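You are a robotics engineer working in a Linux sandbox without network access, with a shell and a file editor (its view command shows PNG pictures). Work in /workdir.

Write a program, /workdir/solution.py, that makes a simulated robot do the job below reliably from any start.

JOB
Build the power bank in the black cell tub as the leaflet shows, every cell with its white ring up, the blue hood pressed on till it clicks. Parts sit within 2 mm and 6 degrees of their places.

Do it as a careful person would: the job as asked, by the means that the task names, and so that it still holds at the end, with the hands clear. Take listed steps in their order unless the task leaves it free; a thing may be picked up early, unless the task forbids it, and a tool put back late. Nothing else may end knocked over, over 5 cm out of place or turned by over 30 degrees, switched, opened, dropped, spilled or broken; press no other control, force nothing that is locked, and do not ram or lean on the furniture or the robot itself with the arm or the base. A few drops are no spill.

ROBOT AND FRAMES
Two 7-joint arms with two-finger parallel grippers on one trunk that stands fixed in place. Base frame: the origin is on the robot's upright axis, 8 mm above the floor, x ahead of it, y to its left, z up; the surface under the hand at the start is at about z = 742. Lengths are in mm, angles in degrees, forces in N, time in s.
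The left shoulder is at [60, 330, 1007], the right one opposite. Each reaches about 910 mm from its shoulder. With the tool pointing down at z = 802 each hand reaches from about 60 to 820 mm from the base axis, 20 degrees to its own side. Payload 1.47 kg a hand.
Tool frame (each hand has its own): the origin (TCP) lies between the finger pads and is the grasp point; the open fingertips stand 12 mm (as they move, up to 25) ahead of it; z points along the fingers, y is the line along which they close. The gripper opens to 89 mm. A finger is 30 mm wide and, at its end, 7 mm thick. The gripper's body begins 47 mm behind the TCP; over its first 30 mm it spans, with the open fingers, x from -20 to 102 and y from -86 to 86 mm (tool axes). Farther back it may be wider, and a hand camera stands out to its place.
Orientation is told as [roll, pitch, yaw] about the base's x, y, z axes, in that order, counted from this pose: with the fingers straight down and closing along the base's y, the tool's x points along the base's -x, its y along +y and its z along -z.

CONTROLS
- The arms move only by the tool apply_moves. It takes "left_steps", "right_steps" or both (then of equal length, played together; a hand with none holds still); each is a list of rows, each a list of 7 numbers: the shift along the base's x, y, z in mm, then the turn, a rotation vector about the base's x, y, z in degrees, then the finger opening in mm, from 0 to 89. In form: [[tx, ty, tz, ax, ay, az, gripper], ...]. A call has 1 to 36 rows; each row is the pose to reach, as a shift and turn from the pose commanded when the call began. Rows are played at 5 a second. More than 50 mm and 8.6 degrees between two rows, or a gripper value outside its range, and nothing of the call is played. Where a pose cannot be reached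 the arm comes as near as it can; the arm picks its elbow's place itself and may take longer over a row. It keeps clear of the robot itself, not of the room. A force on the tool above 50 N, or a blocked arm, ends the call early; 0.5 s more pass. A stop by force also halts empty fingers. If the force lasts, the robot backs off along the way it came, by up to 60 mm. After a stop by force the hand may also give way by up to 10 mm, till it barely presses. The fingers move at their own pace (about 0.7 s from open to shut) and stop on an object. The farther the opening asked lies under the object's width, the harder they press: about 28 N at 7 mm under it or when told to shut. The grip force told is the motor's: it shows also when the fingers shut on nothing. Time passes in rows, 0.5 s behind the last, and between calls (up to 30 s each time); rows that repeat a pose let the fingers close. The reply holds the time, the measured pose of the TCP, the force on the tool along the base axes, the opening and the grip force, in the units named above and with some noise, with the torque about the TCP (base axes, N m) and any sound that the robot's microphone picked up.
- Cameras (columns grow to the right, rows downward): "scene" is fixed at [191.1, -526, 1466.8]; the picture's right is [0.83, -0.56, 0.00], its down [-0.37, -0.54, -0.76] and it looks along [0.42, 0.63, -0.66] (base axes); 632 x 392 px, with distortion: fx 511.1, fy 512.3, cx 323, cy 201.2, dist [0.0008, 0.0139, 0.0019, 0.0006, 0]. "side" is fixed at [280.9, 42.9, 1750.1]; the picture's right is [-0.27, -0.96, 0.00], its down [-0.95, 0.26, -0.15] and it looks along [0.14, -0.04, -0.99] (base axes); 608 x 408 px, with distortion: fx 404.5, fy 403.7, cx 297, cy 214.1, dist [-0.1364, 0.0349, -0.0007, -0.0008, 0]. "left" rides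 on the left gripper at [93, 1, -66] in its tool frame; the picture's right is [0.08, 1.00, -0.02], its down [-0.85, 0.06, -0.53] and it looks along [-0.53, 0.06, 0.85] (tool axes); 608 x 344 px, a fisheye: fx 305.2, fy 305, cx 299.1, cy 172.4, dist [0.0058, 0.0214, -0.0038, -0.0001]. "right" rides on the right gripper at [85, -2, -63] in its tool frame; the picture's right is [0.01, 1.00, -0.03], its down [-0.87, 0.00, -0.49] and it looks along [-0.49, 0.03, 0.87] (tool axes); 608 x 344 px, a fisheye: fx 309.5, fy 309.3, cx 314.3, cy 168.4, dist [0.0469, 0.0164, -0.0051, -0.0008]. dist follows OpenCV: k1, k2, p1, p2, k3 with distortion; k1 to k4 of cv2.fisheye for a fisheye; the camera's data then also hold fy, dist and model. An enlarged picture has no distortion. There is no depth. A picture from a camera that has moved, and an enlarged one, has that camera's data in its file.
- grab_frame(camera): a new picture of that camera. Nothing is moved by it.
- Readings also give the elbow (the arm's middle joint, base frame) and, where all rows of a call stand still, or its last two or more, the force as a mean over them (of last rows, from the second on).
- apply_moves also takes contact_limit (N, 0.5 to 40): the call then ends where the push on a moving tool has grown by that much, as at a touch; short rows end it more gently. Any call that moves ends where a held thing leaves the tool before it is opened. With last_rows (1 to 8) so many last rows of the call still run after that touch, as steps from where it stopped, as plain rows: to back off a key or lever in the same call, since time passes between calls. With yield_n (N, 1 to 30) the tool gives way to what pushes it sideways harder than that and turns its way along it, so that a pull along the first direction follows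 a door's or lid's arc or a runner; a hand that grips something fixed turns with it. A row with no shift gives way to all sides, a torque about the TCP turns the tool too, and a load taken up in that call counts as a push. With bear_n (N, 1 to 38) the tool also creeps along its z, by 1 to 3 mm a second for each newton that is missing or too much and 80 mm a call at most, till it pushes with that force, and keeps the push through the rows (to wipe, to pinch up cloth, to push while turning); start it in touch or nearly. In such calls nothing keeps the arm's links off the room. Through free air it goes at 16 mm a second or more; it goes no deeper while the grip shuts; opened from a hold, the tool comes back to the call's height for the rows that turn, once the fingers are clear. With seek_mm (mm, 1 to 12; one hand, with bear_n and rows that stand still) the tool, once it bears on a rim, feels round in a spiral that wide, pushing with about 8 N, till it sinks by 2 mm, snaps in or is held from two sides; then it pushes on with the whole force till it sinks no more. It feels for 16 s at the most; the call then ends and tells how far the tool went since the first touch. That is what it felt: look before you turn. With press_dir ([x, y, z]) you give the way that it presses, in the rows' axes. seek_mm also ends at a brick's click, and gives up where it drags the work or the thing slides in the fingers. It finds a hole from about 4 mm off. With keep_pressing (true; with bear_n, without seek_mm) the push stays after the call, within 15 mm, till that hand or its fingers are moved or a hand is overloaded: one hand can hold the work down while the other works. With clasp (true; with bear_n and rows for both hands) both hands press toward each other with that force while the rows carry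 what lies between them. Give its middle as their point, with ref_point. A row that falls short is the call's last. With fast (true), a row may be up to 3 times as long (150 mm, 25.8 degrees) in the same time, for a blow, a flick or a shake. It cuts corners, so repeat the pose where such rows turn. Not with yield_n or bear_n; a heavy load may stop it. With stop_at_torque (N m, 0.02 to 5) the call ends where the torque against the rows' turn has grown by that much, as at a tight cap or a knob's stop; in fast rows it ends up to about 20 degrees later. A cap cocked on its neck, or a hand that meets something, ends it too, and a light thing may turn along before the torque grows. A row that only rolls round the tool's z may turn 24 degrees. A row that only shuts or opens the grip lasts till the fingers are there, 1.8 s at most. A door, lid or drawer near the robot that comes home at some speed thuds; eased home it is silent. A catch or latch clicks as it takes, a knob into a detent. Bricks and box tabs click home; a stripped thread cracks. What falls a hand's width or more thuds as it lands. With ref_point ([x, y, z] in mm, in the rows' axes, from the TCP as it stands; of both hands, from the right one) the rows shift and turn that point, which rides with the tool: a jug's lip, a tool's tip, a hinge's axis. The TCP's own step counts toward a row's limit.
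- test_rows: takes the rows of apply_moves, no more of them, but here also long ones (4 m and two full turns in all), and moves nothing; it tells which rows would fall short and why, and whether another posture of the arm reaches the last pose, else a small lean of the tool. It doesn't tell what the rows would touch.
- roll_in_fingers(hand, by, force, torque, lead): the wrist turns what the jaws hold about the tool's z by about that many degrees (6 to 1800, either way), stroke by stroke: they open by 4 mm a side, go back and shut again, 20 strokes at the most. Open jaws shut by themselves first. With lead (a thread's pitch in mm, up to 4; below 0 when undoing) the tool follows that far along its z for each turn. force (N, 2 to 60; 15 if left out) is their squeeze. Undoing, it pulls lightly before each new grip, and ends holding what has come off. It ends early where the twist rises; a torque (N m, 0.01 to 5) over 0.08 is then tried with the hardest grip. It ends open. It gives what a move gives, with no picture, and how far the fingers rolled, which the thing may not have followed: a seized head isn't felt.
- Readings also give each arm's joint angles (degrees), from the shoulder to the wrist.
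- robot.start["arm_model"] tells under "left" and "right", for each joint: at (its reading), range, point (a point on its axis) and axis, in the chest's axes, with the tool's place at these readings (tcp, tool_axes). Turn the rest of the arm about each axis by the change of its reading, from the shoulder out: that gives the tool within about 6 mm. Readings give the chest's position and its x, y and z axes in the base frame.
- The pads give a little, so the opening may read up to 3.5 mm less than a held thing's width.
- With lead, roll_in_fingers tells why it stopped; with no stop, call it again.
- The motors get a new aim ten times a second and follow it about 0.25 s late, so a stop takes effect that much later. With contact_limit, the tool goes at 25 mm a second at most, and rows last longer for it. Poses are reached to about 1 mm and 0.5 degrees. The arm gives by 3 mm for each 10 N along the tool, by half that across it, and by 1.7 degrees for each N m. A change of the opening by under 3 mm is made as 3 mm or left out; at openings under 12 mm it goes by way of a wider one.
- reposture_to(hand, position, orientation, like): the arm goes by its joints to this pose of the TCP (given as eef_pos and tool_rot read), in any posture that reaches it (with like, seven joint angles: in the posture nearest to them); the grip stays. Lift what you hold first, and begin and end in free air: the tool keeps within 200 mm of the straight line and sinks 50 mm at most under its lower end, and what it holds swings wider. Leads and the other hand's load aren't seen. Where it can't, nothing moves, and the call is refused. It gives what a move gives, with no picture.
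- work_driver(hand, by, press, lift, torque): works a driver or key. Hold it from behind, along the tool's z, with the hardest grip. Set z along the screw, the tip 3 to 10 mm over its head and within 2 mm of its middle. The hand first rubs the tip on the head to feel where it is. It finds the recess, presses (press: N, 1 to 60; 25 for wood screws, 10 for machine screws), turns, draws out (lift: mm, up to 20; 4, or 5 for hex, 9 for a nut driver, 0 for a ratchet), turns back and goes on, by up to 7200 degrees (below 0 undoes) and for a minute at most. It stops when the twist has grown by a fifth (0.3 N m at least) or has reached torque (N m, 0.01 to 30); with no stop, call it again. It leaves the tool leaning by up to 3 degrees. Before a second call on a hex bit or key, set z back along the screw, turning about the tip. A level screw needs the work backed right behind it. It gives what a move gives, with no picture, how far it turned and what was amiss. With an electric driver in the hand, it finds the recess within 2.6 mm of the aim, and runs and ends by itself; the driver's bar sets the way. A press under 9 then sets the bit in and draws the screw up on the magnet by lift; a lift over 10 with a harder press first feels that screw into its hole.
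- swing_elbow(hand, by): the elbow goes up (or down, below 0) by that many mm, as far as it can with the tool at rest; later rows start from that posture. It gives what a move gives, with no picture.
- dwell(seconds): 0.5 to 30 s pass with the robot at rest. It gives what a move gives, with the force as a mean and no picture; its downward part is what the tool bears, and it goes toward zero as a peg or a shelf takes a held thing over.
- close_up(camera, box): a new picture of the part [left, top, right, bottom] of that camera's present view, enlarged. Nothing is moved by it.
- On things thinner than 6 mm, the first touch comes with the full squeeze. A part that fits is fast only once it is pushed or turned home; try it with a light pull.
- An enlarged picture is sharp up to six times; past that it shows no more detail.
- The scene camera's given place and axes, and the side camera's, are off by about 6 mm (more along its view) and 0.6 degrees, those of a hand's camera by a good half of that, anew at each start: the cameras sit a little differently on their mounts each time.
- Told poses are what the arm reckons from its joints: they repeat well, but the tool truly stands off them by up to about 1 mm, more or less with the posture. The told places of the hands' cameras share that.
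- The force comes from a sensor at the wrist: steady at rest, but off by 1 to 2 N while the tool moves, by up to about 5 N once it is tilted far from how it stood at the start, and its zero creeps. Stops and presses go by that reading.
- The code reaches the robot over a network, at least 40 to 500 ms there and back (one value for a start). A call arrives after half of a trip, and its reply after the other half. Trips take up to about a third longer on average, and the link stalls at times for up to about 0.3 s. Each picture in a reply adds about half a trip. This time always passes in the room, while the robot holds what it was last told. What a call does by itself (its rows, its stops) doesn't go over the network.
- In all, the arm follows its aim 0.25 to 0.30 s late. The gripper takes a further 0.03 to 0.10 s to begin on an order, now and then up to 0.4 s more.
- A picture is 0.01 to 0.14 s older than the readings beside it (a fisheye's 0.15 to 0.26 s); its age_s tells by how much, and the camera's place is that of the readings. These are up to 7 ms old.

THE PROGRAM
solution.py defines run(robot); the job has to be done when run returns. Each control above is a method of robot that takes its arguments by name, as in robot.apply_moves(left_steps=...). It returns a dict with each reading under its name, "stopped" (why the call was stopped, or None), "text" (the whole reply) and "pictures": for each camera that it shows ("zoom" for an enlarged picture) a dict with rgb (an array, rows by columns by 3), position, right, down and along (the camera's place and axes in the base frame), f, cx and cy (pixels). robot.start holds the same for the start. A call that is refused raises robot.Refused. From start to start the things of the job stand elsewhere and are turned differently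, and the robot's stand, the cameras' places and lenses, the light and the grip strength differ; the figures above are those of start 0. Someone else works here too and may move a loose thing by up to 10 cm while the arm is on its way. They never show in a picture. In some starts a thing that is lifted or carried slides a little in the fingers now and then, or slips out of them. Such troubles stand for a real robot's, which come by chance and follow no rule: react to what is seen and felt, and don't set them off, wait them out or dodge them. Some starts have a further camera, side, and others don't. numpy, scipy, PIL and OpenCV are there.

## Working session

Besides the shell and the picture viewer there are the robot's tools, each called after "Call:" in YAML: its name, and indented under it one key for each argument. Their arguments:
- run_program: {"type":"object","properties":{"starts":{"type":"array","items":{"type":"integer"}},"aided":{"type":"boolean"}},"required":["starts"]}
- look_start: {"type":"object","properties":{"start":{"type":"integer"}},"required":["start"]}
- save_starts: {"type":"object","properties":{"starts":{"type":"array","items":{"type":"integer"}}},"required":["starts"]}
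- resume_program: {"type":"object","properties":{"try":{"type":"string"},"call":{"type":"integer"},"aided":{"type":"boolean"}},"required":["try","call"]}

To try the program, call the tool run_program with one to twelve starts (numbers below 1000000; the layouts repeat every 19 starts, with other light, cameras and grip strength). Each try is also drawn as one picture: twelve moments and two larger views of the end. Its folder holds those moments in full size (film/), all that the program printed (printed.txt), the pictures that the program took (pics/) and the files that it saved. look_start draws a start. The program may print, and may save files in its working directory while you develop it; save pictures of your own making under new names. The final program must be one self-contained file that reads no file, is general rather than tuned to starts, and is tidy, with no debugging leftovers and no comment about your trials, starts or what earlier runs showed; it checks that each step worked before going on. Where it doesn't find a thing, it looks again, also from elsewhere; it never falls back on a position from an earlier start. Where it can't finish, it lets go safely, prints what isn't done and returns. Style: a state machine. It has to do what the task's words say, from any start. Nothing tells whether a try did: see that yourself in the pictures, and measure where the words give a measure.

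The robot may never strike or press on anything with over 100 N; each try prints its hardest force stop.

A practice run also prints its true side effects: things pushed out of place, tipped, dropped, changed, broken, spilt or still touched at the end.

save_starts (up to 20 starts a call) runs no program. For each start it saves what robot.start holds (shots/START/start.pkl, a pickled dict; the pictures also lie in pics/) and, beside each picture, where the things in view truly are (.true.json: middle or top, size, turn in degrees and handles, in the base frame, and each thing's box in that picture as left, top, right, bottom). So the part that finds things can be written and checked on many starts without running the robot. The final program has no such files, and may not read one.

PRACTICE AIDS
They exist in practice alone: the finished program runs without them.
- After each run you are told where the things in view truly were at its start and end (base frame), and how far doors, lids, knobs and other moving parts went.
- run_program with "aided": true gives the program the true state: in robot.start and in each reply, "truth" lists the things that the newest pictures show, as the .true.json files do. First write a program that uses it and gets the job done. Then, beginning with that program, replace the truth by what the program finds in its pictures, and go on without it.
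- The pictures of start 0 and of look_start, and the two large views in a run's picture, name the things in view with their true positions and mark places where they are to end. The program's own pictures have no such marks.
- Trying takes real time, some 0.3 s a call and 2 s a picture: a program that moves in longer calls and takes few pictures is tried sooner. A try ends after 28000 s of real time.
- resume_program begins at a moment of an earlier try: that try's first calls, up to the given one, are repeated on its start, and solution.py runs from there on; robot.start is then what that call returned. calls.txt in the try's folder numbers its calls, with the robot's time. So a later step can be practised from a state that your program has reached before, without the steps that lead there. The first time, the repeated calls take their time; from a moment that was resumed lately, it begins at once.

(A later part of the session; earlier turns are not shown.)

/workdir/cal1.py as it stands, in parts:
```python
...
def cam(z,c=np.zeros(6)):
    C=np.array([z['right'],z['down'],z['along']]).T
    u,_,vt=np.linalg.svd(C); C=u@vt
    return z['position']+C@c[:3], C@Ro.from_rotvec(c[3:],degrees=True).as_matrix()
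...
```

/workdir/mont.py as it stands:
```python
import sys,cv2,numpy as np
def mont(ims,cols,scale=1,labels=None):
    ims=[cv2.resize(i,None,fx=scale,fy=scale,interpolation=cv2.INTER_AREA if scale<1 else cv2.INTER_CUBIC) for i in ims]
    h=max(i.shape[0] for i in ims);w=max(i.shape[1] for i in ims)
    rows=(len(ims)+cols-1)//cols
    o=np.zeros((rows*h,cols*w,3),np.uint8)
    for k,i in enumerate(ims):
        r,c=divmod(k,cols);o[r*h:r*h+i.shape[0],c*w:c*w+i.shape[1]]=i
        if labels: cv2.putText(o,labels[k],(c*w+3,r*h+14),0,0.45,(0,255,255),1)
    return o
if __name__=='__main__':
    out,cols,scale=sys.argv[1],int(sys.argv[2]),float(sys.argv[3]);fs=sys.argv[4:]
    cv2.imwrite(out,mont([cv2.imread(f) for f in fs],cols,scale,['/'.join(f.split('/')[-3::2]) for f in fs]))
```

```bash
mkdir -p /workdir/src && cd /workdir && cat > src/10_geometry.py <<'E'
"""Builds the power bank: six cells, contact frame, board, gauge, button and hood go onto the cell tub.

Lengths are in mm and angles in degrees. A pose is a 4 x 4 matrix in the base frame. Each part's own
frame has its origin in the middle of its foot and z up, as the part stands in the finished bank.
"""
import itertools
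from collections import namedtuple

import cv2
import numpy as np
from scipy import ndimage
from scipy.optimize import least_squares
from scipy.spatial.transform import Rotation

X, Y, Z = np.eye(3)
HANDS = ("left", "right")
DOWN = np.diag([-1.0, 1.0, -1.0])


# ---------------------------------------------------------------- geometry

def turn(vector):
    return Rotation.from_rotvec(np.asarray(vector, float), degrees=True).as_matrix()


def turn_vector(matrix):
    return Rotation.from_matrix(matrix[:3, :3]).as_rotvec(degrees=True)


def pose(position=(0, 0, 0), axes=np.eye(3)):
    result = np.eye(4)
    result[:3, :3], result[:3, 3] = axes, position
    return result


def inverse(p):
    return pose(-p[:3, :3].T @ p[:3, 3], p[:3, :3].T)


def apply(p, points):
    return np.asarray(points, float) @ p[:3, :3].T + p[:3, 3]


def shifted(p, by):
    return pose(p[:3, 3] + by, p[:3, :3])


def unit(v):
    return v / np.maximum(np.linalg.norm(v, axis=-1, keepdims=True), 1e-9)


def length(v):
    return float(np.linalg.norm(v))


def angle_between(a, b):
    return float(np.degrees(np.arccos(np.clip(unit(a) @ unit(b), -1, 1))))


def heading(v):
    return float(np.degrees(np.arctan2(v[1], v[0])))


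def swing(a, b):
    """The rotation vector of the shortest turn from direction a to direction b."""
    return unit(np.cross(a, b)) * angle_between(a, b)


def rounded_rectangle(half_x, half_y, radius):
    steps = 9 if radius > 2 else 3
    corners = []
    for quarter, (sx, sy) in enumerate([(1, 1), (-1, 1), (-1, -1), (1, -1)]):
        a = (quarter + np.linspace(0.002, 0.998, steps)) * np.pi / 2
        middle = [sx * (half_x - radius), sy * (half_y - radius)]
        corners.append(middle + radius * np.c_[np.cos(a), np.sin(a)])
    return np.concatenate(corners)
E
cat > src/20_shapes.py <<'E'


# ---------------------------------------------------------------- the parts' shapes

# A body is an upright prism whose outline shows against its background by its hue. A mark is a flat
# figure that is told from its surroundings by its hue. Both are rounded rectangles seen from above.
Body = namedtuple("Body", "hue x y half_x half_y radius foot top bevel")
Mark = namedtuple("Mark", "hue x y half_x half_y radius z facing", defaults=(1,))

POCKETS = [(x, y) for y in (10.15, -10.15) for x in (-20.3, 0.0, 20.3)]
PORTS = [(-16.0, 10.0), (3.0, 10.0)]
GAUGE_SEAT, BUTTON_SEAT = (-11.0, -10.0), (19.0, -8.0)

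DRAWINGS = {
    "tub": [Body("dark", 0, 0, 34.4, 24.2, 3.0, 0, 5.0, 0.4), Body("dark", 0, 0, 32.4, 22.2, 1.0, 5.0, 30.0, 0.4)]
    + [Mark("dark", x, y, 9.5, 9.5, 4.5, 29.7) for x, y in POCKETS]
    + [Mark("bright", x, y, 4.6, 4.6, 4.6, 2.5) for x, y in POCKETS],
    "cell": [Body("green", 0, 0, 9.2, 9.2, 9.2, 0, 64.8, 0.6), Mark("white", 0, 0, 6.9, 6.9, 6.9, 64.9)],
    "frame": [Body("bright", 0, 0, 32.4, 22.4, 2.0, 0, 6.5, 0.4), Body("bright", 0, 0, 30.2, 20.2, 0.5, 6.5, 9.2, 0.4),
              Mark("grey", 0, 10.15, 25.0, 3.4, 0.1, 6.6), Mark("grey", 0, -10.15, 25.0, 3.4, 0.1, 6.6),
              Mark("grey", 0, 0, 3.4, 6.8, 0.1, 6.6)],
    "board": [Body("green", 0, 0, 28.0, 18.0, 1.5, 0, 1.6, 0.1), Body(None, 20.0, 10.5, 4.0, 4.0, 1.0, 1.6, 5.6, 0.3)]
    + [Body("bright", x, y, 6.6, 2.9, 0.5, 1.6, 11.6, 0.2) for x, y in PORTS]
    + [Mark("blue", x, y + 1.0, 5.5, 1.0, 0.1, 11.6) for x, y in PORTS]
    + [Body("black", *GAUGE_SEAT, 12.6, 7.1, 0.4, 1.6, 4.4, 0.3),
       Body("black", *BUTTON_SEAT, 7.1, 7.1, 0.4, 1.6, 4.4, 0.3)],
    "gauge": [Body("bright", 0, 0, 11.0, 5.5, 0.5, 0, 7.5, 0.2), Mark("dark", 0, 0, 10.45, 4.95, 0.1, 7.5)]
    + [Mark("bright", x, 0, 1.55, 3.05, 0.5, 7.5) for x in (-7.2, -2.4, 2.4, 7.2)],
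    "button": [Body("orange", 0, 0, 5.5, 5.5, 5.5, 0, 7.5, 0.4), Body("orange", 0, 0, 3.8, 3.8, 3.8, 7.5, 12.5, 0.6)],
    "hood": [Body("blue", 0, 0, 34.5, 24.3, 3.0, 0, 74.6, 0.5), Mark("dark", 0, 0, 32.9, 22.7, 1.5, 0, -1)]
    + [Mark("dark", x, y, 7.6, 3.9, 0.5, 74.4) for x, y in PORTS]
    + [Mark("dark", *GAUGE_SEAT, 10.0, 4.5, 0.5, 74.4), Mark("dark", *BUTTON_SEAT, 4.8, 4.8, 4.8, 74.4)],
}


class Prism:
    """A body at a given scale: its corners, and the planes that bound it."""

    def __init__(self, body, scale=1.0):
        self.hue = body.hue
        x, y, half_x, half_y, radius, foot, top, bevel = np.array(body[1:], float) * scale
        wide = rounded_rectangle(half_x, half_y, radius) + [x, y]
        narrow = (wide - [x, y]) * [1 - bevel / half_x, 1 - bevel / half_y] + [x, y]
        layers = [(narrow, foot), (wide, foot + bevel), (wide, top - bevel), (narrow, top)]
        self.corners = np.concatenate([np.c_[ring, np.full(len(ring), z)] for ring, z in layers])
        a = np.linspace(0, 2 * np.pi, 16 if radius > 2 else 4, endpoint=False)
        self.normals = np.r_[np.c_[np.cos(a), np.sin(a), 0 * a], [Z, -Z]]
        self.offsets = (self.corners @ self.normals.T).max(0)

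    def pierce(self, eye, points, grow=0.0):
        """Where the rays from the eye enter the prism (1 is at the point); infinite for those that miss."""
        slope = (points - eye) @ self.normals.T
        slope[np.abs(slope) < 1e-9] = 1e-9
        at = (self.offsets + grow - self.normals @ eye) / slope
        enter = np.where(slope < 0, at, 0).max(1)
        leave = np.where(slope > 0, at, np.inf).min(1)
        return np.where(enter < leave, enter, np.inf)


class Shape:
    def __init__(self, drawing, scale):
        self.prisms = [Prism(item, scale) for item in drawing if isinstance(item, Body)]
        self.marks = []
        for mark in (item for item in drawing if isinstance(item, Mark)):
            ring = rounded_rectangle(mark.half_x, mark.half_y, mark.radius) + [mark.x, mark.y]
            self.marks.append((mark.hue, np.c_[ring, np.full(len(ring), mark.z)] * scale, mark.facing))
        self.corners = np.concatenate([prism.corners for prism in self.prisms])
        low, high = self.corners.min(0), self.corners.max(0)
        self.middle, self.half, self.height = (low + high) / 2, (high - low) / 2, high[2]
        self.size = 2 * length(self.half)
E
cat > src/30_vision.py <<'E'


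# ---------------------------------------------------------------- pictures and model fitting

def hue_value(hue, rgb):
    """How much a colour is of the given hue; a clear edge makes a step of about 1."""
    r, g, b = rgb[..., 0], rgb[..., 1], rgb[..., 2]
    total = r + g + b + 24
    if hue in ("bright", "dark", "grey"):
        return np.log(total) * {"bright": 4.0, "dark": -5.0, "grey": -16.0}[hue]
    if hue in ("green", "white"):
        return (g - r) / total * (12.0 if hue == "green" else -10.0)
    if hue == "black":
        return -3.0 * np.log(g + 8)
    return (b - r if hue == "blue" else r - g) / total * 8.0


class View:
    """A picture with its camera's pose. Blinds are (prism, pose) pairs that may hide what is looked for."""

    def __init__(self, picture, camera, gains=(1, 1, 1), blinds=()):
        self.picture, self.camera, self.blinds = picture, camera, list(blinds)
        self.rgb = picture["rgb"].astype(np.float32) * np.float32(gains)
        self.f = picture["f"]
        self.focal = np.array([self.f, picture.get("fy", self.f)])
        self.centre = np.array([picture["cx"], picture["cy"]])
        self.fisheye = np.array(picture["dist"], float) if picture.get("model") == "fisheye" else None
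        self.extent = np.array(self.rgb.shape[1::-1])

    @property
    def eye(self):
        return self.camera[:3, 3]

    def project(self, points):
        q = (np.asarray(points, float) - self.eye) @ self.camera[:3, :3]
        if self.fisheye is None:
            return q[..., :2] / np.maximum(q[..., 2:], 1e-3) * self.focal + self.centre
        off = np.maximum(np.linalg.norm(q[..., :2], axis=-1, keepdims=True), 1e-9)
        a = np.minimum(np.arctan2(off, q[..., 2:]), 1.4)
        bent = a * (1 + sum(k * a ** (2 * i + 2) for i, k in enumerate(self.fisheye)))
        return q[..., :2] / off * bent * self.focal + self.centre

    def rays(self, pixels):
        flat = (np.asarray(pixels, float).reshape(-1, 2) - self.centre) / self.focal
        if self.fisheye is not None:
            flat = cv2.fisheye.undistortPoints(flat[:, None], np.eye(3), self.fisheye)[:, 0]
        return unit(np.c_[flat, np.ones(len(flat))]) @ self.camera[:3, :3].T

    def on_level(self, pixels, z):
        rays = self.rays(pixels)
        return self.eye + rays * ((z - self.eye[2]) / np.minimum(rays[:, 2:], -1e-3))

    def shows(self, pixels, border=3):
        return ((pixels >= border) & (pixels < self.extent - 1 - border)).all(-1)

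    def pixels_per_mm(self, point):
        reach = point - self.eye
        return self.f / (reach @ self.camera[:3, 2] if self.fisheye is None else length(reach))

    def sample(self, pixels, image=None):
        pixels = pixels.astype(np.float32)
        return cv2.remap(self.rgb if image is None else image, pixels[..., 0], pixels[..., 1],
                         cv2.INTER_LINEAR, borderMode=cv2.BORDER_REPLICATE)


Edges = namedtuple("Edges", "points pixels normals hues figures")


def walk(view, loop, spacing):
    """Evenly spaced points of a closed convex line, with its outward normals in the picture."""
    loop = np.r_[loop, loop[:1]]
    flat = view.project(loop)
    steps = np.diff(flat, axis=0)
    run = np.r_[0, np.cumsum(np.linalg.norm(steps, axis=1) + 1e-9)]
    count = int(np.clip(run[-1] / spacing, 8, 240))
    at = (np.arange(count) + 0.5) * run[-1] / count
    side = np.searchsorted(run, at) - 1
    share = ((at - run[side]) / (run[side + 1] - run[side]))[:, None]
    normals = unit(steps[side] @ [[0, 1], [-1, 0]])
    normals *= np.sign(((flat[side] - flat.mean(0)) * normals).sum())
    return loop[side] * (1 - share) + loop[side + 1] * share, normals


def visible_edges(view, shape, place, count=60):
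    """Points on the outlines and marks of a shape that the view should show."""
    spacing = max(2.5, shape.size * view.pixels_per_mm(place[:3, 3]) / count)
    back = inverse(place)
    eye = apply(back, view.eye)
    figures = []
    for index, prism in enumerate(shape.prisms):
        if prism.hue:
            corners = apply(place, prism.corners)
            hull = cv2.convexHull(view.project(corners).astype(np.float32), returnPoints=False)[:, 0]
            figures.append((*walk(view, corners[hull], spacing), prism.hue, index))
    for index, (hue, loop, facing) in enumerate(shape.marks, len(shape.prisms)):
        if unit(eye - loop[0])[2] * facing > 0.2:
            figures.append((*walk(view, apply(place, loop), spacing), hue, index))
    points, normals = (np.concatenate([figure[i] for figure in figures]) for i in (0, 1))
    hues, owner = (np.concatenate([[figure[i]] * len(figure[0]) for figure in figures]) for i in (2, 3))
    pixels, local = view.project(points), apply(back, points)
    near = 1 - 1.2 / np.linalg.norm(points - view.eye, axis=1)
    seen = view.shows(pixels)
    for index, prism in enumerate(shape.prisms):
        enter = prism.pierce(eye, local)
        inside = (local @ prism.normals.T < prism.offsets + 0.2).all(1) & (owner >= len(shape.prisms))
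        merges = (hues == prism.hue) & (owner < len(shape.prisms)) & np.isfinite(enter)
        seen &= (owner == index) | ~((enter < near) & ~inside | merges)
        sunk = inside & (local[:, 2] < prism.offsets[-2] - 5) & (eye[2] > local[:, 2])
        if sunk.any():
            mouth = eye + (local[sunk] - eye) * np.minimum(enter[sunk], 1)[:, None]
            middles = np.array([shape.marks[i - len(shape.prisms)][1].mean(0) for i in owner[sunk]])
            seen[sunk] &= np.abs(mouth - middles)[:, :2].max(1) < 8
    for prism, where in view.blinds:
        back = inverse(where)
        seen &= prism.pierce(apply(back, view.eye), apply(back, points), 0.5) > 1
    return Edges(points[seen], pixels[seen], normals[seen], hues[seen], owner[seen])


def match_edges(view, edges, reach):
    """For each model edge point: how many pixels outward the picture has that edge, and how clear it is."""
    step = max(0.5, reach / 20)
    along = np.arange(-np.ceil(reach / step) - 6, np.ceil(reach / step) + 7) * step
    lines = edges.pixels[:, None] + edges.normals[:, None] * along[:, None]
    aside = edges.normals[:, None] @ [[0, 1], [-1, 0]]
    profile = np.mean([view.sample(lines + aside * k) for k in (-2, -1, 0, 1, 2)], 0)
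    slope = np.linalg.norm(ndimage.gaussian_filter1d(profile, 1.6, axis=1, order=1), axis=2)
    profile = ndimage.uniform_filter1d(profile, 3, axis=1)
    value = np.zeros(slope.shape)
    for hue in set(edges.hues):
        value[edges.hues == hue] = hue_value(hue, profile[edges.hues == hue])
    contrast = value[:, :-10] - value[:, 10:]
    before, here, after, along = slope[:, 4:-6], slope[:, 5:-5], slope[:, 6:-4], along[5:-5]
    peak = here >= ndimage.maximum_filter1d(slope, 7, axis=1)[:, 5:-5]
    merit = np.where(peak, np.tanh(contrast), 0) * np.exp(-0.5 * (along / reach) ** 2)
    best = np.arange(len(merit)), merit.argmax(1)
    fine = 0.5 * (after[best] - before[best]) / np.maximum(2 * here[best] - before[best] - after[best], 1e-6)
    clear = np.clip((contrast[best] - 0.25) / 0.5, 0, 1) * peak[best]
    return along[best[1]] + np.clip(fine, -1, 1) * step, clear


Fit = namedtuple("Fit", "pose score seen")
NO_FIT = Fit(None, 0.0, 0)


def fit_pose(views, shape, guess, spread, reaches=(2.0, 1.0, 0.5), axes=np.eye(3), start=None):
    """Moves a shape till its edges lie on those of the pictures.

    spread tells how far the guess may be off: three shifts and three turns, in the given axes.
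    The score is the share of the expected edges that were found.
    """
    place = (guess if start is None else start).copy()
    prior = np.r_[1 / np.asarray(spread, float), 2.0, 2.0]
    bloom, score, count = np.zeros(2), 0.0, 0
    for reach in (*reaches, reaches[-1]):
        middle = apply(place, shape.middle)
        rows, gaps, weights, units = [], [], [], []
        for view in views:
            edges = visible_edges(view, shape, place)
            if len(edges.points) < 8:
                continue
            per_mm = view.pixels_per_mm(middle)
            gap, clear = match_edges(view, edges, max(2.5, reach * per_mm))
            moved = np.stack([view.project(edges.points + 0.1 * axis) - edges.pixels for axis in (X, Y, Z)], 1)
            shift = 10 * (moved * edges.normals[:, None]).sum(2)
            lighter = np.isin(edges.hues, ("bright", "white")) * 1.0 - np.isin(edges.hues, ("dark", "black"))
            coloured = np.isin(edges.hues, ("green", "blue", "orange"))
            rows.append(np.c_[shift @ axes, np.radians(np.cross(edges.points - middle, shift)) @ axes, lighter, coloured])
            gaps.append(gap)
            weights.append(clear)
            units.append(np.full(len(gap), max(per_mm, 4.0)))
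        if not rows:
            return NO_FIT
        rows, gaps, weights, units = map(np.concatenate, (rows, gaps, weights, units))
        gaps = gaps - rows[:, 6:] @ bloom
        state = np.r_[(middle - apply(guess, shape.middle)) @ axes, turn_vector(place @ inverse(guess)) @ axes, bloom]
        change = np.zeros(8)
        for tolerance in np.geomspace(reach, max(reach / 5, 0.12), 6):
            w = weights / (1 + ((gaps - rows @ change) / (tolerance * units)) ** 2) ** 2
            change = np.linalg.solve(rows.T @ (rows * w[:, None]) + np.diag(prior ** 2),
                                     rows.T @ (gaps * w) - state * prior ** 2)
        spin = turn(axes @ change[3:6])
        place = pose(middle + axes @ change[:3] + spin @ (place[:3, 3] - middle), spin @ place[:3, :3])
        bloom += change[6:]
        score, count = np.mean((weights > 0.2) & (np.abs(gaps - rows @ change) < 0.35 * units)), len(gaps)
    return Fit(place, float(score), count)


def search(view, shape, guesses, radius, keep=3):
    """Slides each guess over the picture, up to radius away on its level; gives the best few poses."""
    grain = float(np.clip(shape.size / 45, 0.6, 1.6))
    per_mm = view.pixels_per_mm(guesses[0][:3, 3])
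    shrink = min(1.0, 1.5 / (grain * per_mm))
    small = cv2.resize(view.rgb, None, fx=shrink, fy=shrink, interpolation=cv2.INTER_AREA)
    span = int(np.ceil(radius * per_mm * shrink))
    windows, results = {}, []
    for guess in guesses:
        edges = visible_edges(view, shape, guess, 24)
        if len(edges.points) < 12:
            continue
        total = 0
        for hue in set(edges.hues):
            if hue not in windows:
                value = np.pad(hue_value(hue, cv2.GaussianBlur(small, (0, 0), 0.6)), span + 4, mode="edge")
                windows[hue] = np.lib.stride_tricks.sliding_window_view(value, (2 * span + 1,) * 2)
            at, out = (edges.pixels[edges.hues == hue] + 0.5) * shrink + 3.5, edges.normals[edges.hues == hue]
            inner, outer = np.rint(at - 1.3 * out).astype(int), np.rint(at + 1.1 * out).astype(int)
            step = windows[hue][inner[:, 1], inner[:, 0]] - windows[hue][outer[:, 1], outer[:, 0]]
            total = total + np.clip(step, -0.5, 1).sum(0)
        row, column = np.unravel_index(total.argmax(), total.shape)
        middle = apply(guess, shape.middle)
        pixel = view.project(middle) + np.array([column - span, row - span]) / shrink
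        results.append((total.max() / (len(edges.points) + 4), shifted(guess, view.on_level(pixel, middle[2])[0] - middle)))
    return [place for _, place in sorted(results, key=lambda result: -result[0])[:keep]]
E
cat > dims.py <<'E'
import sys,pickle,time
for f in ('10_geometry','20_shapes','30_vision'): exec(open(f'/workdir/src/{f}.py').read())
from mont import mont
from scipy.spatial import cKDTree
import cal1
S=cal1.S; cc=pickle.load(open('cal8.pkl','rb'))['right']
def V(n):
    p,C=cal1.cam(S[n],cc); return View(S[n],pose(p,C))
def draw(v,sh,P,gam=.8):
    im=(255*(np.clip(v.rgb[...,::-1],0,255)/255)**gam).astype(np.uint8).copy(); e=visible_edges(v,sh,P); g,c=match_edges(v,e,3)
    for p,gg,k in zip(e.pixels,g,c): cv2.circle(im,tuple(int(t) for t in np.rint(p*16)),20,(0,255,0) if k>.2 and abs(gg)<1.5 else (0,0,255),-1,cv2.LINE_AA,4)
    return im
def refine(views,poses,D,s,reach=0.8):
    D=[d for d in D if isinstance(d,Body)]+[d for d in D if isinstance(d,Mark)]
    sh=Shape(D,s); E=[visible_edges(v,sh,P,120) for v,P in zip(views,poses)]
    M=[match_edges(v,e,reach*v.pixels_per_mm(P[:3,3])) for v,e,P in zip(views,E,poses)]
    out=[]
    for i,d in enumerate(D):
        if not d.hue: out.append(d); continue
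        rnd=d.radius==d.half_x
        names=['x','y','half_x']+([] if rnd else ['half_y','radius'])+(['foot','top'] if isinstance(d,Body) else ['z'])
        def mk(x):
            k=dict(zip(names,x))
            if rnd: k['half_y']=k['radius']=k['half_x']
            return d._replace(**k)
        x0=np.array([getattr(d,n) for n in names],float)
        def f(x):
            dd=mk(x); r=[(x-x0)*.1]
            for v,e,(g,c),P in zip(views,E,M,poses):
                m=(e.figures==i)&(c>.3)
                if not m.any(): continue
                pts=e.pixels[m]+e.normals[m]*g[m,None]
                if isinstance(d,Body):
                    co=v.project(apply(P,Prism(dd,s).corners)).astype(np.float32); co=cv2.convexHull(co)
                else:
                    ring=rounded_rectangle(dd.half_x,dd.half_y,dd.radius)+[dd.x,dd.y]; co=v.project(apply(P,np.c_[ring,np.full(len(ring),dd.z)]*s)).astype(np.float32)
                r.append(np.array([cv2.pointPolygonTest(co,(float(a),float(b)),True) for a,b in pts])/v.pixels_per_mm(P[:3,3]))
            return np.concatenate(r)
        so=least_squares(lambda y:f(y-100),x0+100,loss='cauchy',f_scale=.08,diff_step=2e-4); x=so.x-100
        print('  ',type(d).__name__,d.hue,' '.join(f'{n}={v:.2f}' for n,v in zip(names,x)),'n',len(so.fun),'mad %.3f'%np.median(abs(so.fun)))
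        out.append(mk(x))
    return out
if __name__=='__main__':
  ims=[]; s=0.951
  for k,n,nv in [('tub','tub',4),('frame','frame',4),('board','power board',4),('gauge','gauge',4),('button','button',4),('cell','round cell',4),('hood','hood',5)]:
    t=[t for t in S['truth'] if n in t['name']][-1]; sh=Shape(DRAWINGS[k],s); views=[V(k+str(i)) for i in range(nv)]
    R=turn(Z*t['yaw'])@turn(X*t['tilt']); P=pose(np.array(t['centre'])-R@sh.middle,R)
    t0=time.time(); f=fit_pose(views,sh,P,[3,3,.2,.01,.01,3],(1.5,1,.5)); print(k,round(f.score,2),f.seen,(f.pose-P)[:3,3].round(2),turn_vector(f.pose@inverse(P)).round(2),'z %.2f'%f.pose[2,3],round(time.time()-t0,2))
    for v in views:
        g=fit_pose([v],sh,f.pose,[3,3,3,.01,.01,3],(1,.5)); print('     ',round(g.score,2),((g.pose-f.pose)[:3,3]@v.camera[:3,:3]).round(2),end='')
    print()
    refine(views,[f.pose]*nv,DRAWINGS[k],s)
    ims+=[draw(v,sh,f.pose) for v in views[1:3 if k in('hood','board') else 2]]
  cv2.imwrite('/tmp/m.png',mont(ims,3,.75))
E
python3 dims.py
```

```text
tub 0.72 1733 [ 0.2   0.32 -0.14] [ 0.   -0.   -0.53] z 747.59 0.07
      0.74 [ 0.2   0.75 -1.3 ]      0.9 [-0.22  0.03 -0.44]      0.89 [ 0.03  0.03 -0.43]      0.9 [-0.62  0.33 -0.41]
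   Body dark x=-0.26 y=-0.37 half_x=33.78 half_y=23.28 radius=-0.00 foot=-0.84 top=18.99 n 448 mad 0.046
   Body dark x=-0.46 y=0.19 half_x=32.90 half_y=22.35 radius=0.84 foot=5.00 top=29.74 n 448 mad 0.054
   Mark dark x=-20.35 y=10.13 half_x=9.46 half_y=9.48 radius=4.61 z=29.73 n 360 mad 0.093
   Mark dark x=0.05 y=10.15 half_x=9.47 half_y=9.53 radius=4.57 z=29.74 n 361 mad 0.089
   Mark dark x=20.41 y=10.15 half_x=9.50 half_y=9.55 radius=4.35 z=29.79 n 367 mad 0.123
   Mark dark x=-20.38 y=-10.09 half_x=9.11 half_y=9.42 radius=3.75 z=29.62 n 370 mad 0.112
   Mark dark x=0.05 y=-10.14 half_x=9.45 half_y=9.42 radius=4.35 z=29.70 n 372 mad 0.108
   Mark dark x=20.44 y=-10.14 half_x=9.46 half_y=9.45 radius=4.27 z=29.69 n 379 mad 0.118
   Mark bright x=-20.30 y=10.15 half_x=4.60 z=2.50 n 4 mad 0.000
   Mark bright x=0.00 y=10.15 half_x=4.60 z=2.50 n 4 mad 0.000
   Mark bright x=20.30 y=10.15 half_x=4.60 z=2.50 n 4 mad 0.000
   Mark bright x=-20.30 y=-10.15 half_x=4.60 z=2.50 n 4 mad 0.000
   Mark bright x=0.00 y=-10.15 half_x=4.60 z=2.50 n 4 mad 0.000
   Mark bright x=20.30 y=-10.15 half_x=4.60 z=2.50 n 4 mad 0.000
frame 0.52 1309 [ 0.37 -0.23  0.93] [ 0.   -0.   -0.11] z 754.56 0.05
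      0.9 [ 0.65  0.95 -1.09]      0.78 [-1.13  0.42 -1.44]      0.88 [-0.02 -0.43 -0.17]      0.92 [ 0.85 -0.22 -0.02]
   Body bright x=-0.15 y=0.16 half_x=32.65 half_y=22.51 radius=2.10 foot=-0.36 top=5.04 n 646 mad 0.050
   Body bright x=0.04 y=0.03 half_x=30.17 half_y=19.91 radius=0.32 foot=6.50 top=8.26 n 129 mad 0.008
   Mark grey x=-0.08 y=10.25 half_x=24.99 half_y=3.48 radius=-0.94 z=6.65 n 484 mad 0.030
   Mark grey x=-0.06 y=-10.08 half_x=25.00 half_y=3.48 radius=0.18 z=6.70 n 459 mad 0.036
   Mark grey x=-0.13 y=0.14 half_x=3.49 half_y=6.19 radius=-3.24 z=6.37 n 151 mad 0.023
board 0.45 1446 [-0.16  0.51  0.95] [ 0.   -0.    1.53] z 761.44 0.06
      0.69 [ 0.18  0.83 -0.03]      0.56 [-0.72 -0.09  7.44]      0.7 [ 0.4  -0.86  7.11]      0.71 [ 0.25 -0.23  3.23]
   Body green x=0.11 y=-0.15 half_x=28.04 half_y=18.08 radius=2.03 foot=0.92 top=1.12 n 662 mad 0.278
   Body bright x=-16.28 y=10.03 half_x=7.10 half_y=2.89 radius=1.53 foot=1.84 top=11.81 n 236 mad 0.126
   Body bright x=2.75 y=9.49 half_x=6.62 half_y=2.90 radius=0.57 foot=1.31 top=11.15 n 255 mad 0.127
   Body black x=-10.79 y=-9.30 half_x=12.52 half_y=7.16 radius=-0.00 foot=2.10 top=4.25 n 354 mad 0.129
   Body black x=18.76 y=-7.90 half_x=7.01 half_y=6.96 radius=0.13 foot=1.37 top=4.36 n 243 mad 0.092
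   Mark blue x=-15.93 y=11.03 half_x=5.45 half_y=1.02 radius=-1.32 z=11.90 n 144 mad 0.122
   Mark blue x=2.85 y=10.47 half_x=5.23 half_y=1.02 radius=-1.71 z=11.39 n 145 mad 0.107
gauge 0.87 1760 [ 0.6   0.32 -0.21] [-0.    0.    0.11] z 761.23 0.06
      1.0 [-0.12 -0.06  0.32]      1.0 [ 0.15  0.11 -0.33]      1.0 [-0.19 -0.49  0.22]      0.93 [-0.03 -0.08  0.54]
   Body bright x=-0.05 y=0.04 half_x=10.91 half_y=5.40 radius=0.61 foot=-0.08 top=7.80 n 927 mad 0.040
   Mark dark x=-0.01 y=0.07 half_x=10.41 half_y=4.94 radius=-0.70 z=7.52 n 933 mad 0.029
   Mark bright x=-7.22 y=-0.04 half_x=1.53 half_y=3.01 radius=0.53 z=7.35 n 288 mad 0.071
   Mark bright x=-2.42 y=-0.02 half_x=1.53 half_y=3.01 radius=0.52 z=7.39 n 285 mad 0.060
   Mark bright x=2.36 y=-0.02 half_x=1.53 half_y=3.01 radius=0.52 z=7.41 n 283 mad 0.071
   Mark bright x=7.15 y=0.00 half_x=1.53 half_y=3.01 radius=0.52 z=7.44 n 282 mad 0.093
button 0.8 489 [ 0.19 -0.2  -0.54] [-0.    0.   -0.89] z 760.52 0.02
      1.0 [ 0.04  0.19 -0.09]      1.0 [0.73 0.08 3.42]      1.0 [ 0.01 -0.56  3.48]      0.99 [ 0.13 -0.41  3.56]
   Body orange x=-0.04 y=-0.08 half_x=5.49 foot=0.45 top=7.88 n 581 mad 0.051
   Body orange x=0.07 y=0.09 half_x=3.69 foot=7.50 top=12.32 n 148 mad 0.043
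cell 0.56 642 [ 1.59 -0.66 -1.13] [-0.   -0.   -5.94] z 752.06 0.03
      0.92 [ 0.05  0.26 -1.18]      0.68 [ 0.88  0.15 -0.47]      0.77 [-0.07 -0.06  0.24]      0.72 [ 0.15  0.48 -0.08]
   Body green x=-0.05 y=-0.05 half_x=9.24 foot=0.22 top=64.59 n 552 mad 0.145
   Mark white x=-0.03 y=-0.07 half_x=7.04 z=64.94 n 336 mad 0.097
hood 0.56 1153 [ 0.64 -0.89 -1.14] [ 0.   -0.   -0.52] z 769.86 0.04
      0.99 [ 0.65  0.23 -0.12]      0.75 [ 1.01 -0.04  0.  ]      0.87 [ 0.07 -1.04  0.85]      0.99 [-0.31 -0.49  0.57]      0.8 [-0.1   0.16 -0.07]
   Body blue x=0.00 y=-0.24 half_x=34.46 half_y=24.43 radius=3.47 foot=0.06 top=74.54 n 1171 mad 0.209
   Mark dark x=0.05 y=0.25 half_x=33.12 half_y=22.57 radius=1.79 z=0.26 n 150 mad 0.061
   Mark dark x=-16.44 y=10.30 half_x=7.35 half_y=4.19 radius=0.40 z=75.01 n 99 mad 0.048
   Mark dark x=2.55 y=10.32 half_x=7.33 half_y=4.16 radius=0.50 z=74.75 n 102 mad 0.042
   Mark dark x=-12.91 y=-6.68 half_x=12.19 half_y=3.26 radius=1.21 z=75.77 n 76 mad 0.065
   Mark dark x=18.12 y=-7.88 half_x=4.15 z=74.06 n 36 mad 0.059
```

View /tmp/m.png

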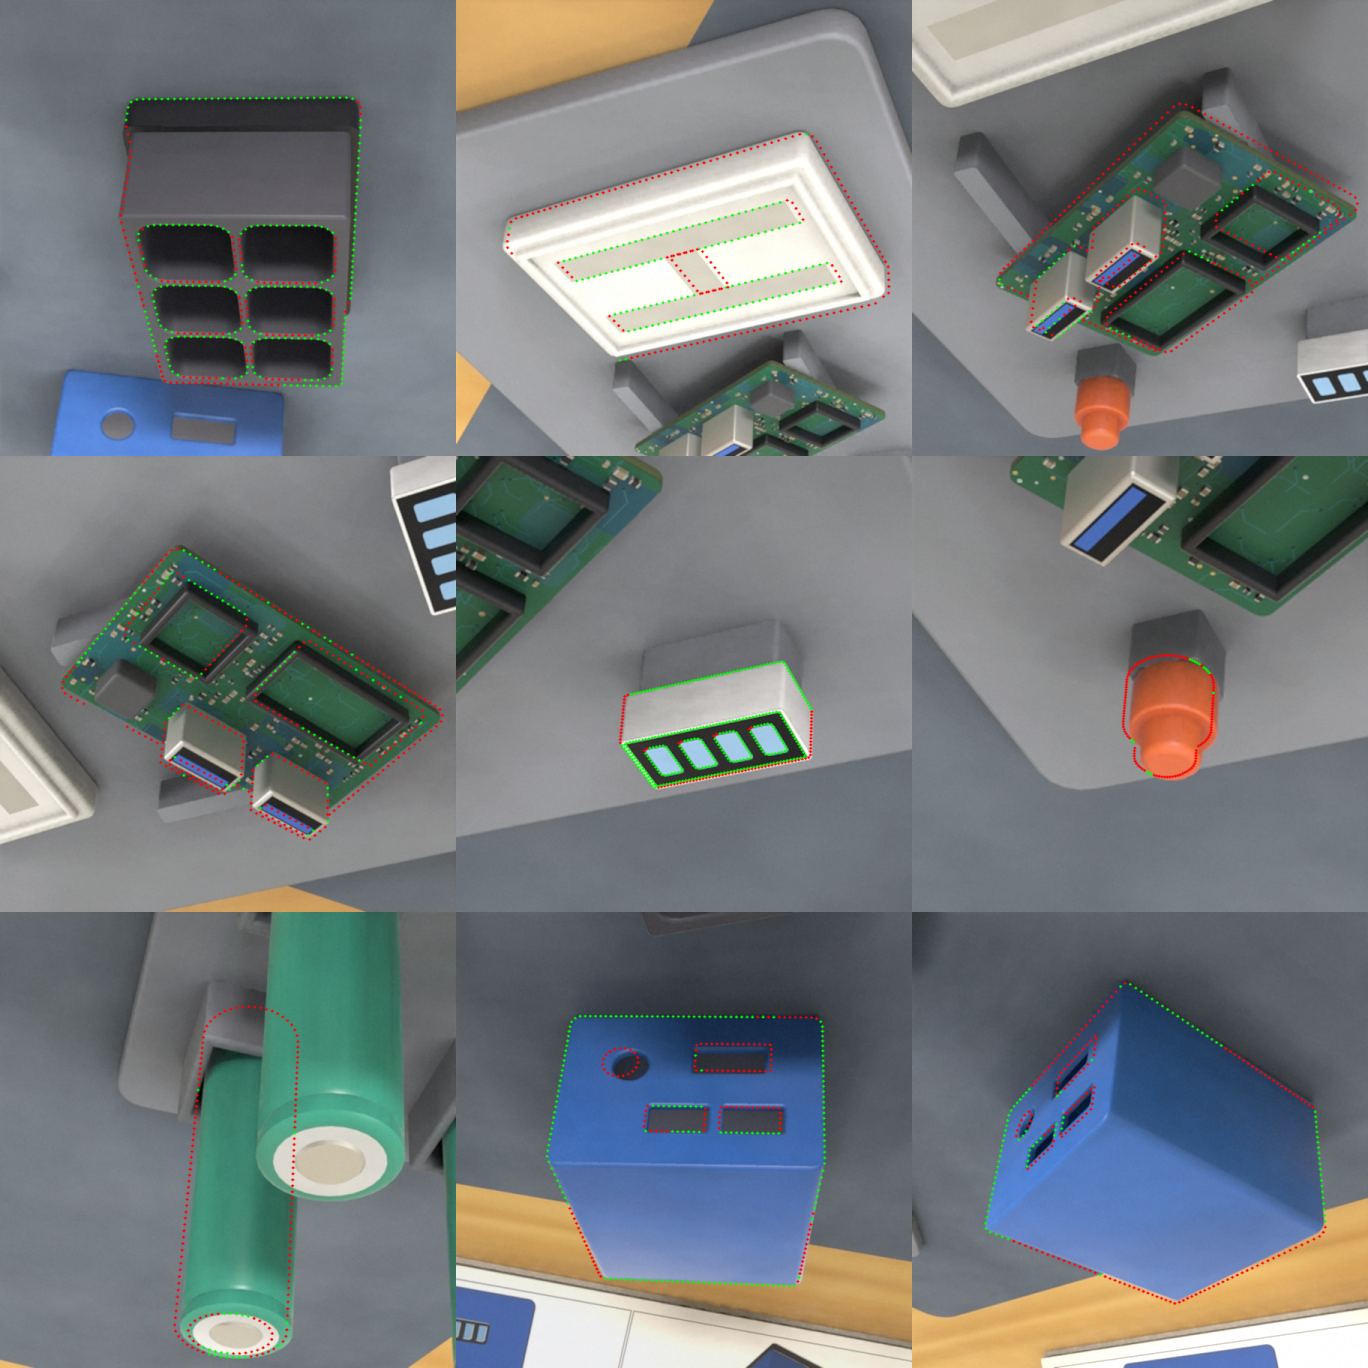

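```bash
cd /workdir && cat > dims2.py <<'E'
from dims import *
def polydist(co,pts):
    a=co; b=np.roll(co,-1,0); d=b-a; L=(d*d).sum(1)+1e-12
    t=np.clip(((pts[:,None]-a)*d).sum(2)/L,0,1); q=a+t[...,None]*d; e=pts[:,None]-q; n=(e*e).sum(2); i=n.argmin(1); r=np.arange(len(pts))
    return np.sqrt(n[r,i])*np.sign((e[r,i]*(q[r,i]-co.mean(0))).sum(1))
def contour(v,P,d,s):
    if isinstance(d,Body):
        co=v.project(apply(P,Prism(d,s).corners)); return co[cv2.convexHull(co.astype(np.float32),returnPoints=False)[:,0]]
    ring=rounded_rectangle(d.half_x,d.half_y,max(d.radius,.02))+[d.x,d.y]; return v.project(apply(P,np.c_[ring,np.full(len(ring),d.z)]*s))
def joint(views,poses,mk,par,s,reaches=(1.5,1,.6,.4),pp=1.0):
    names=list(par); x=np.array([par[n] for n in names],float); x0=x.copy(); dp=np.zeros((len(views),6)); P0=poses
    srt=lambda D:[d for d in D if isinstance(d,Body)]+[d for d in D if isinstance(d,Mark)]
    PP=lambda dp:[pose(P[:3,3]+d[:3],turn(d[3:])@P[:3,:3]) for P,d in zip(P0,dp)]
    for reach in reaches:
        sh=Shape(mk(**dict(zip(names,x))),s); obs=[]
        for k,(v,P) in enumerate(zip(views,PP(dp))):
            e=visible_edges(v,sh,P,90); g,c=match_edges(v,e,reach*v.pixels_per_mm(P[:3,3]))
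            for i in set(e.figures):
                m=(e.figures==i)&(c>.3)
                if m.any(): obs.append((k,i,e.pixels[m]+e.normals[m]*g[m,None]))
        def f(y):
            y=y-100; xx=y[:len(x)]; d=y[len(x):].reshape(-1,6); D=srt(mk(**dict(zip(names,xx)))); Ps=PP(d)
            r=[(xx-x0)*.03]+[(d*[.06/pp,.06/pp,.06/pp,.3,.3,.3]).ravel()]*10
            for k,i,pts in obs: r.append(polydist(contour(views[k],Ps[k],D[i],s),pts)/views[k].pixels_per_mm(Ps[k][:3,3]))
            return np.concatenate(r)
        so=least_squares(f,np.r_[x,dp.ravel()]+100,loss='cauchy',f_scale=max(.06,reach/6),diff_step=1e-4,max_nfev=12)
        x=so.x[:len(x)]-100; dp=so.x[len(x):].reshape(-1,6)-100
    print(' '.join(f'{n}={v:.2f}' for n,v in zip(names,x)),'mad %.3f'%np.median(abs(so.fun)))
    return Shape(mk(**dict(zip(names,x))),s),PP(dp)
def tub(fx,fy,fr,fz,ux,uy,ur,p,ph,pr,pz,dr,dz,f0):
    K=[(x*p,y*p) for y in(.5,-.5) for x in(-1,0,1)]
    return [Body("dark",0,0,fx,fy,fr,f0,fz,.4),Body("dark",0,0,ux,uy,ur,1,30.,.4)]+[Mark("dark",x,y,ph,ph,pr,pz) for x,y in K]+[Mark("bright",x,y,dr,dr,dr,dz) for x,y in K]
def frame(hx,hy,r,z0,z1,rx,ry,z2,sx,sy,p):
    return [Body("bright",0,0,hx,hy,r,z0,z1,.4),Body("bright",0,0,rx,ry,.5,z1,z2,.4),Mark("grey",0,p,sx,sy,.1,6.6),Mark("grey",0,-p,sx,sy,.1,6.6),Mark("grey",0,0,sy,p-sy,.1,6.6)]
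def board(hx,hy,r,u1,u2,uy,uhx,uhy,uz,by,bhx,bhy,gx,gy,bx,b_y,ghx,ghy,bh,sz):
    U=[(u1,uy),(u2,uy)]
    return [Body("green",0,0,hx,hy,r,0,1.6,.1),Body(None,20.,10.5,4.,4.,1.,1.6,5.6,.3)]+[Body("bright",x,y,uhx,uhy,.5,1.6,uz,.2) for x,y in U]+[Mark("blue",x,y+by,bhx,bhy,.1,uz) for x,y in U]+[Body("black",gx,gy,ghx,ghy,.4,1.6,sz,.3),Body("black",bx,b_y,bh,bh,.4,1.6,sz,.3)]
def gauge(hx,hy,z0,dx,dy,p,bx,by):
    return [Body("bright",0,0,hx,hy,.5,z0,7.5,.2),Mark("dark",0,0,dx,dy,.1,7.5)]+[Mark("bright",x*p,0,bx,by,.5,7.5) for x in(-1.5,-.5,.5,1.5)]
def button(r1,z1,r2,z2,b2,b1): return [Body("orange",0,0,r1,r1,r1,0,z1,b1),Body("orange",0,0,r2,r2,r2,z1,z2,b2)]
def hood(hx,hy,r,h,b,ix,iy,u1,u2,uy,uhx,uhy,gx,gy,ghx,ghy,bx,b_y,br):
    return [Body("blue",0,0,hx,hy,r,0,h,b),Mark("dark",0,0,ix,iy,1.5,0,-1)]+[Mark("dark",x,uy,uhx,uhy,.5,h-.5) for x in(u1,u2)]+[Mark("dark",gx,gy,ghx,ghy,.5,h-.5),Mark("dark",bx,b_y,br,br,br,h-.5)]
M={'tub':(tub,dict(fx=34.4,fy=24.2,fr=3,fz=5,ux=32.4,uy=22.2,ur=1,p=20.35,ph=9.5,pr=4.5,pz=29.7,dr=4.6,dz=2.5,f0=0)),
'frame':(frame,dict(hx=32.4,hy=22.4,r=2,z0=0,z1=6.5,rx=30.2,ry=20.2,z2=9.2,sx=25,sy=3.5,p=10.2)),
'board':(board,dict(hx=28,hy=18,r=1.5,u1=-16.3,u2=2.7,uy=10,uhx=6.6,uhy=2.9,uz=11.6,by=1,bhx=5.5,bhy=1,gx=-10,gy=-9,bx=17,b_y=-7.5,ghx=12.6,ghy=7.1,bh=7.1,sz=4.4)),
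'gauge':(gauge,dict(hx=11,hy=5.5,z0=0,dx=10.45,dy=4.95,p=4.8,bx=1.5,by=3)),
'button':(button,dict(r1=5.5,z1=7.5,r2=3.8,z2=12.3,b2=.6,b1=.4)),
'hood':(hood,dict(hx=34.5,hy=24.3,r=3,h=74.6,b=.5,ix=32.9,iy=22.7,u1=-16.3,u2=2.7,uy=10,uhx=7.4,uhy=3.9,gx=-10,gy=-9,ghx=10,ghy=4.5,bx=17,b_y=-7.5,br=4.6))}
if __name__=='__main__':
  ims=[]; s=.951
  for k,n,nv in [('tub','tub',4),('frame','frame',4),('board','power board',4),('gauge','gauge',4),('button','button',4),('hood','hood',5)]:
    t=[t for t in S['truth'] if n in t['name']][-1]; sh=Shape(M[k][0](**M[k][1]),s); views=[V(k+str(i)) for i in range(nv)]
    R=turn(Z*t['yaw'])@turn(X*t['tilt']); P=pose(np.array(t['centre'])-R@sh.middle,R)
    f=fit_pose(views,sh,P,[3,3,.2,.01,.01,3],(1.5,1,.8)); print(k,end=': ')
    sh,Ps=joint(views,[f.pose]*nv,*M[k],s)
    ims+=[draw(v,sh,P) for v,P in list(zip(views,Ps))[0 if k=='tub' else 1:][:1]]
  cv2.imwrite('/tmp/m.png',mont(ims,3,.7))
E
time python3 dims2.py
```

```text
tub: fx=34.40 fy=24.27 fr=3.29 fz=8.79 ux=32.51 uy=22.33 ur=1.10 p=20.34 ph=9.40 pr=4.05 pz=29.78 dr=4.53 dz=3.23 f0=0.09 mad 0.041
frame: hx=32.34 hy=22.19 r=1.79 z0=-0.68 z1=6.24 rx=29.66 ry=20.38 z2=9.28 sx=24.91 sy=3.48 p=10.16 mad 0.016
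board: hx=27.45 hy=17.64 r=1.22 u1=-16.89 u2=1.85 uy=9.90 uhx=6.67 uhy=2.85 uz=10.67 by=1.08 bhx=5.47 bhy=1.03 gx=-10.05 gy=-8.50 bx=15.70 b_y=-6.99 ghx=12.47 ghy=7.04 bh=6.98 sz=3.46 mad 0.035
gauge: hx=11.01 hy=5.54 z0=0.07 dx=10.43 dy=4.94 p=4.78 bx=1.52 by=3.01 mad 0.011
button: r1=5.49 z1=7.90 r2=3.70 z2=12.61 b2=0.72 b1=0.62 mad 0.011
hood: hx=34.49 hy=24.33 r=2.83 h=74.55 b=0.45 ix=33.00 iy=23.00 u1=-16.98 u2=2.08 uy=9.72 uhx=7.85 uhy=4.18 gx=-9.91 gy=-8.58 ghx=9.57 ghy=3.87 bx=16.09 b_y=-7.24 br=4.95 mad 0.032
real	0m42.123s
user	1m0.630s
sys	0m0.124s
```

View /tmp/m.png

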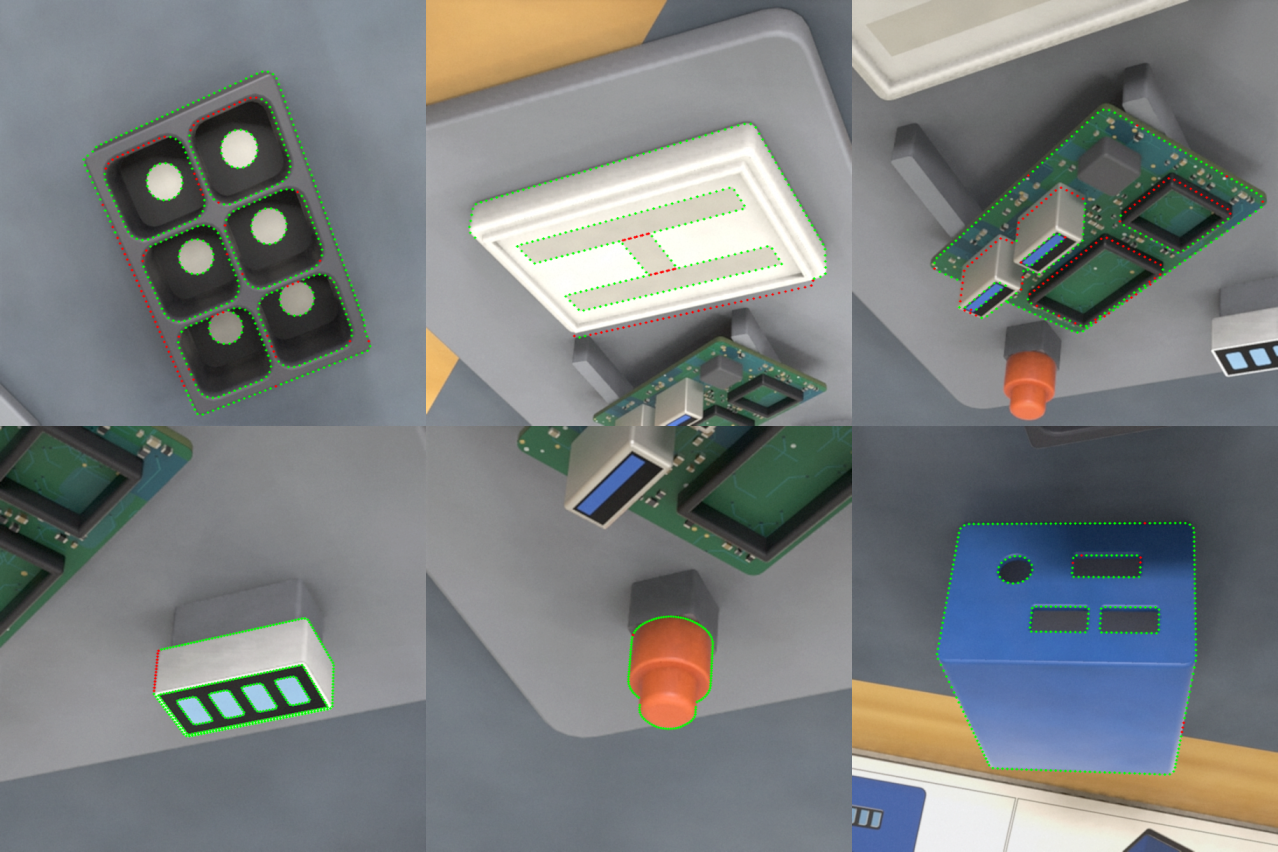

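```bash
cd /workdir && cat > dims3.py <<'E'
from dims2 import *
def fence(hue,x,y,hx,hy,w,z0,z1):
    return [Body(hue,x+sx*(hx-w/2),y,w/2,hy,.2,z0,z1,.25) for sx in(-1,1)]+[Body(hue,x,y+sy*(hy-w/2),hx,w/2,.2,z0,z1,.25) for sy in(-1,1)]
def board(hx,hy,r,z0,u1,u2,uy,uhx,uhy,uz,by,bhx,bhy,gx,gy,bx,b_y,ghx,ghy,bh,sz,w):
    U=[(u1,uy),(u2,uy)]
    return [Body("green",0,0,hx,hy,r,z0,1.6,.1),Body(None,20.,10.5,4.3,4.3,1.,1.6,5.6,.3)]+[Body("bright",x,y,uhx,uhy,.5,1.6,uz,.2) for x,y in U]+[Mark("blue",x,y+by,bhx,bhy,.1,uz) for x,y in U]+fence('black',gx,gy,ghx,ghy,w,1.6,sz)+fence('black',bx,b_y,bh,bh,w,1.6,sz)
M['board']=(board,dict(hx=28,hy=18,r=1.5,z0=0,u1=-17,u2=2,uy=10,uhx=6.7,uhy=2.9,uz=11.4,by=1.1,bhx=5.5,bhy=1,gx=-10,gy=-8.5,bx=16,b_y=-7,ghx=12.6,ghy=7.1,bh=7.1,sz=4.2,w=1.2))
M['frame'][1].update(z0=0,z1=6.5,z2=8.6,rx=29.8,ry=19.8,hy=22.3)
if __name__=='__main__':
  ims=[]; s=.951
  for k,n,nv in [('frame','frame',4),('board','power board',4)]:
    t=[t for t in S['truth'] if n in t['name']][-1]; sh=Shape(M[k][0](**M[k][1]),s); views=[V(k+str(i)) for i in range(nv)]
    R=turn(Z*t['yaw'])@turn(X*t['tilt']); P=pose(np.array(t['centre'])-R@sh.middle,R)
    Ps=[fit_pose([v],sh,P,[1,1,1,.01,.01,1],(1.5,1,.8)).pose for v in views]; print(k,end=': ')
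    sh,Ps=joint(views,Ps,*M[k],s,reaches=(1.2,.6,.4))
    ims+=[draw(v,sh,P,1.6 if k=='frame' else .8)[60:-60] for v,P in list(zip(views,Ps))[1:]]
  cv2.imwrite('/tmp/m.png',mont(ims,3,.8))
E
time python3 dims3.py
```

```text
frame: hx=32.38 hy=22.22 r=1.79 z0=-0.70 z1=6.27 rx=29.80 ry=19.80 z2=8.60 sx=24.94 sy=3.48 p=10.18 mad 0.014
board: hx=27.87 hy=17.91 r=1.26 z0=1.93 u1=-17.02 u2=1.97 uy=10.00 uhx=6.61 uhy=2.90 uz=11.60 by=1.06 bhx=5.30 bhy=1.03 gx=-10.05 gy=-8.54 bx=15.93 b_y=-7.03 ghx=12.52 ghy=7.06 bh=7.05 sz=4.30 w=1.31 mad 0.027
real	0m15.501s
user	0m20.201s
sys	0m0.124s
```

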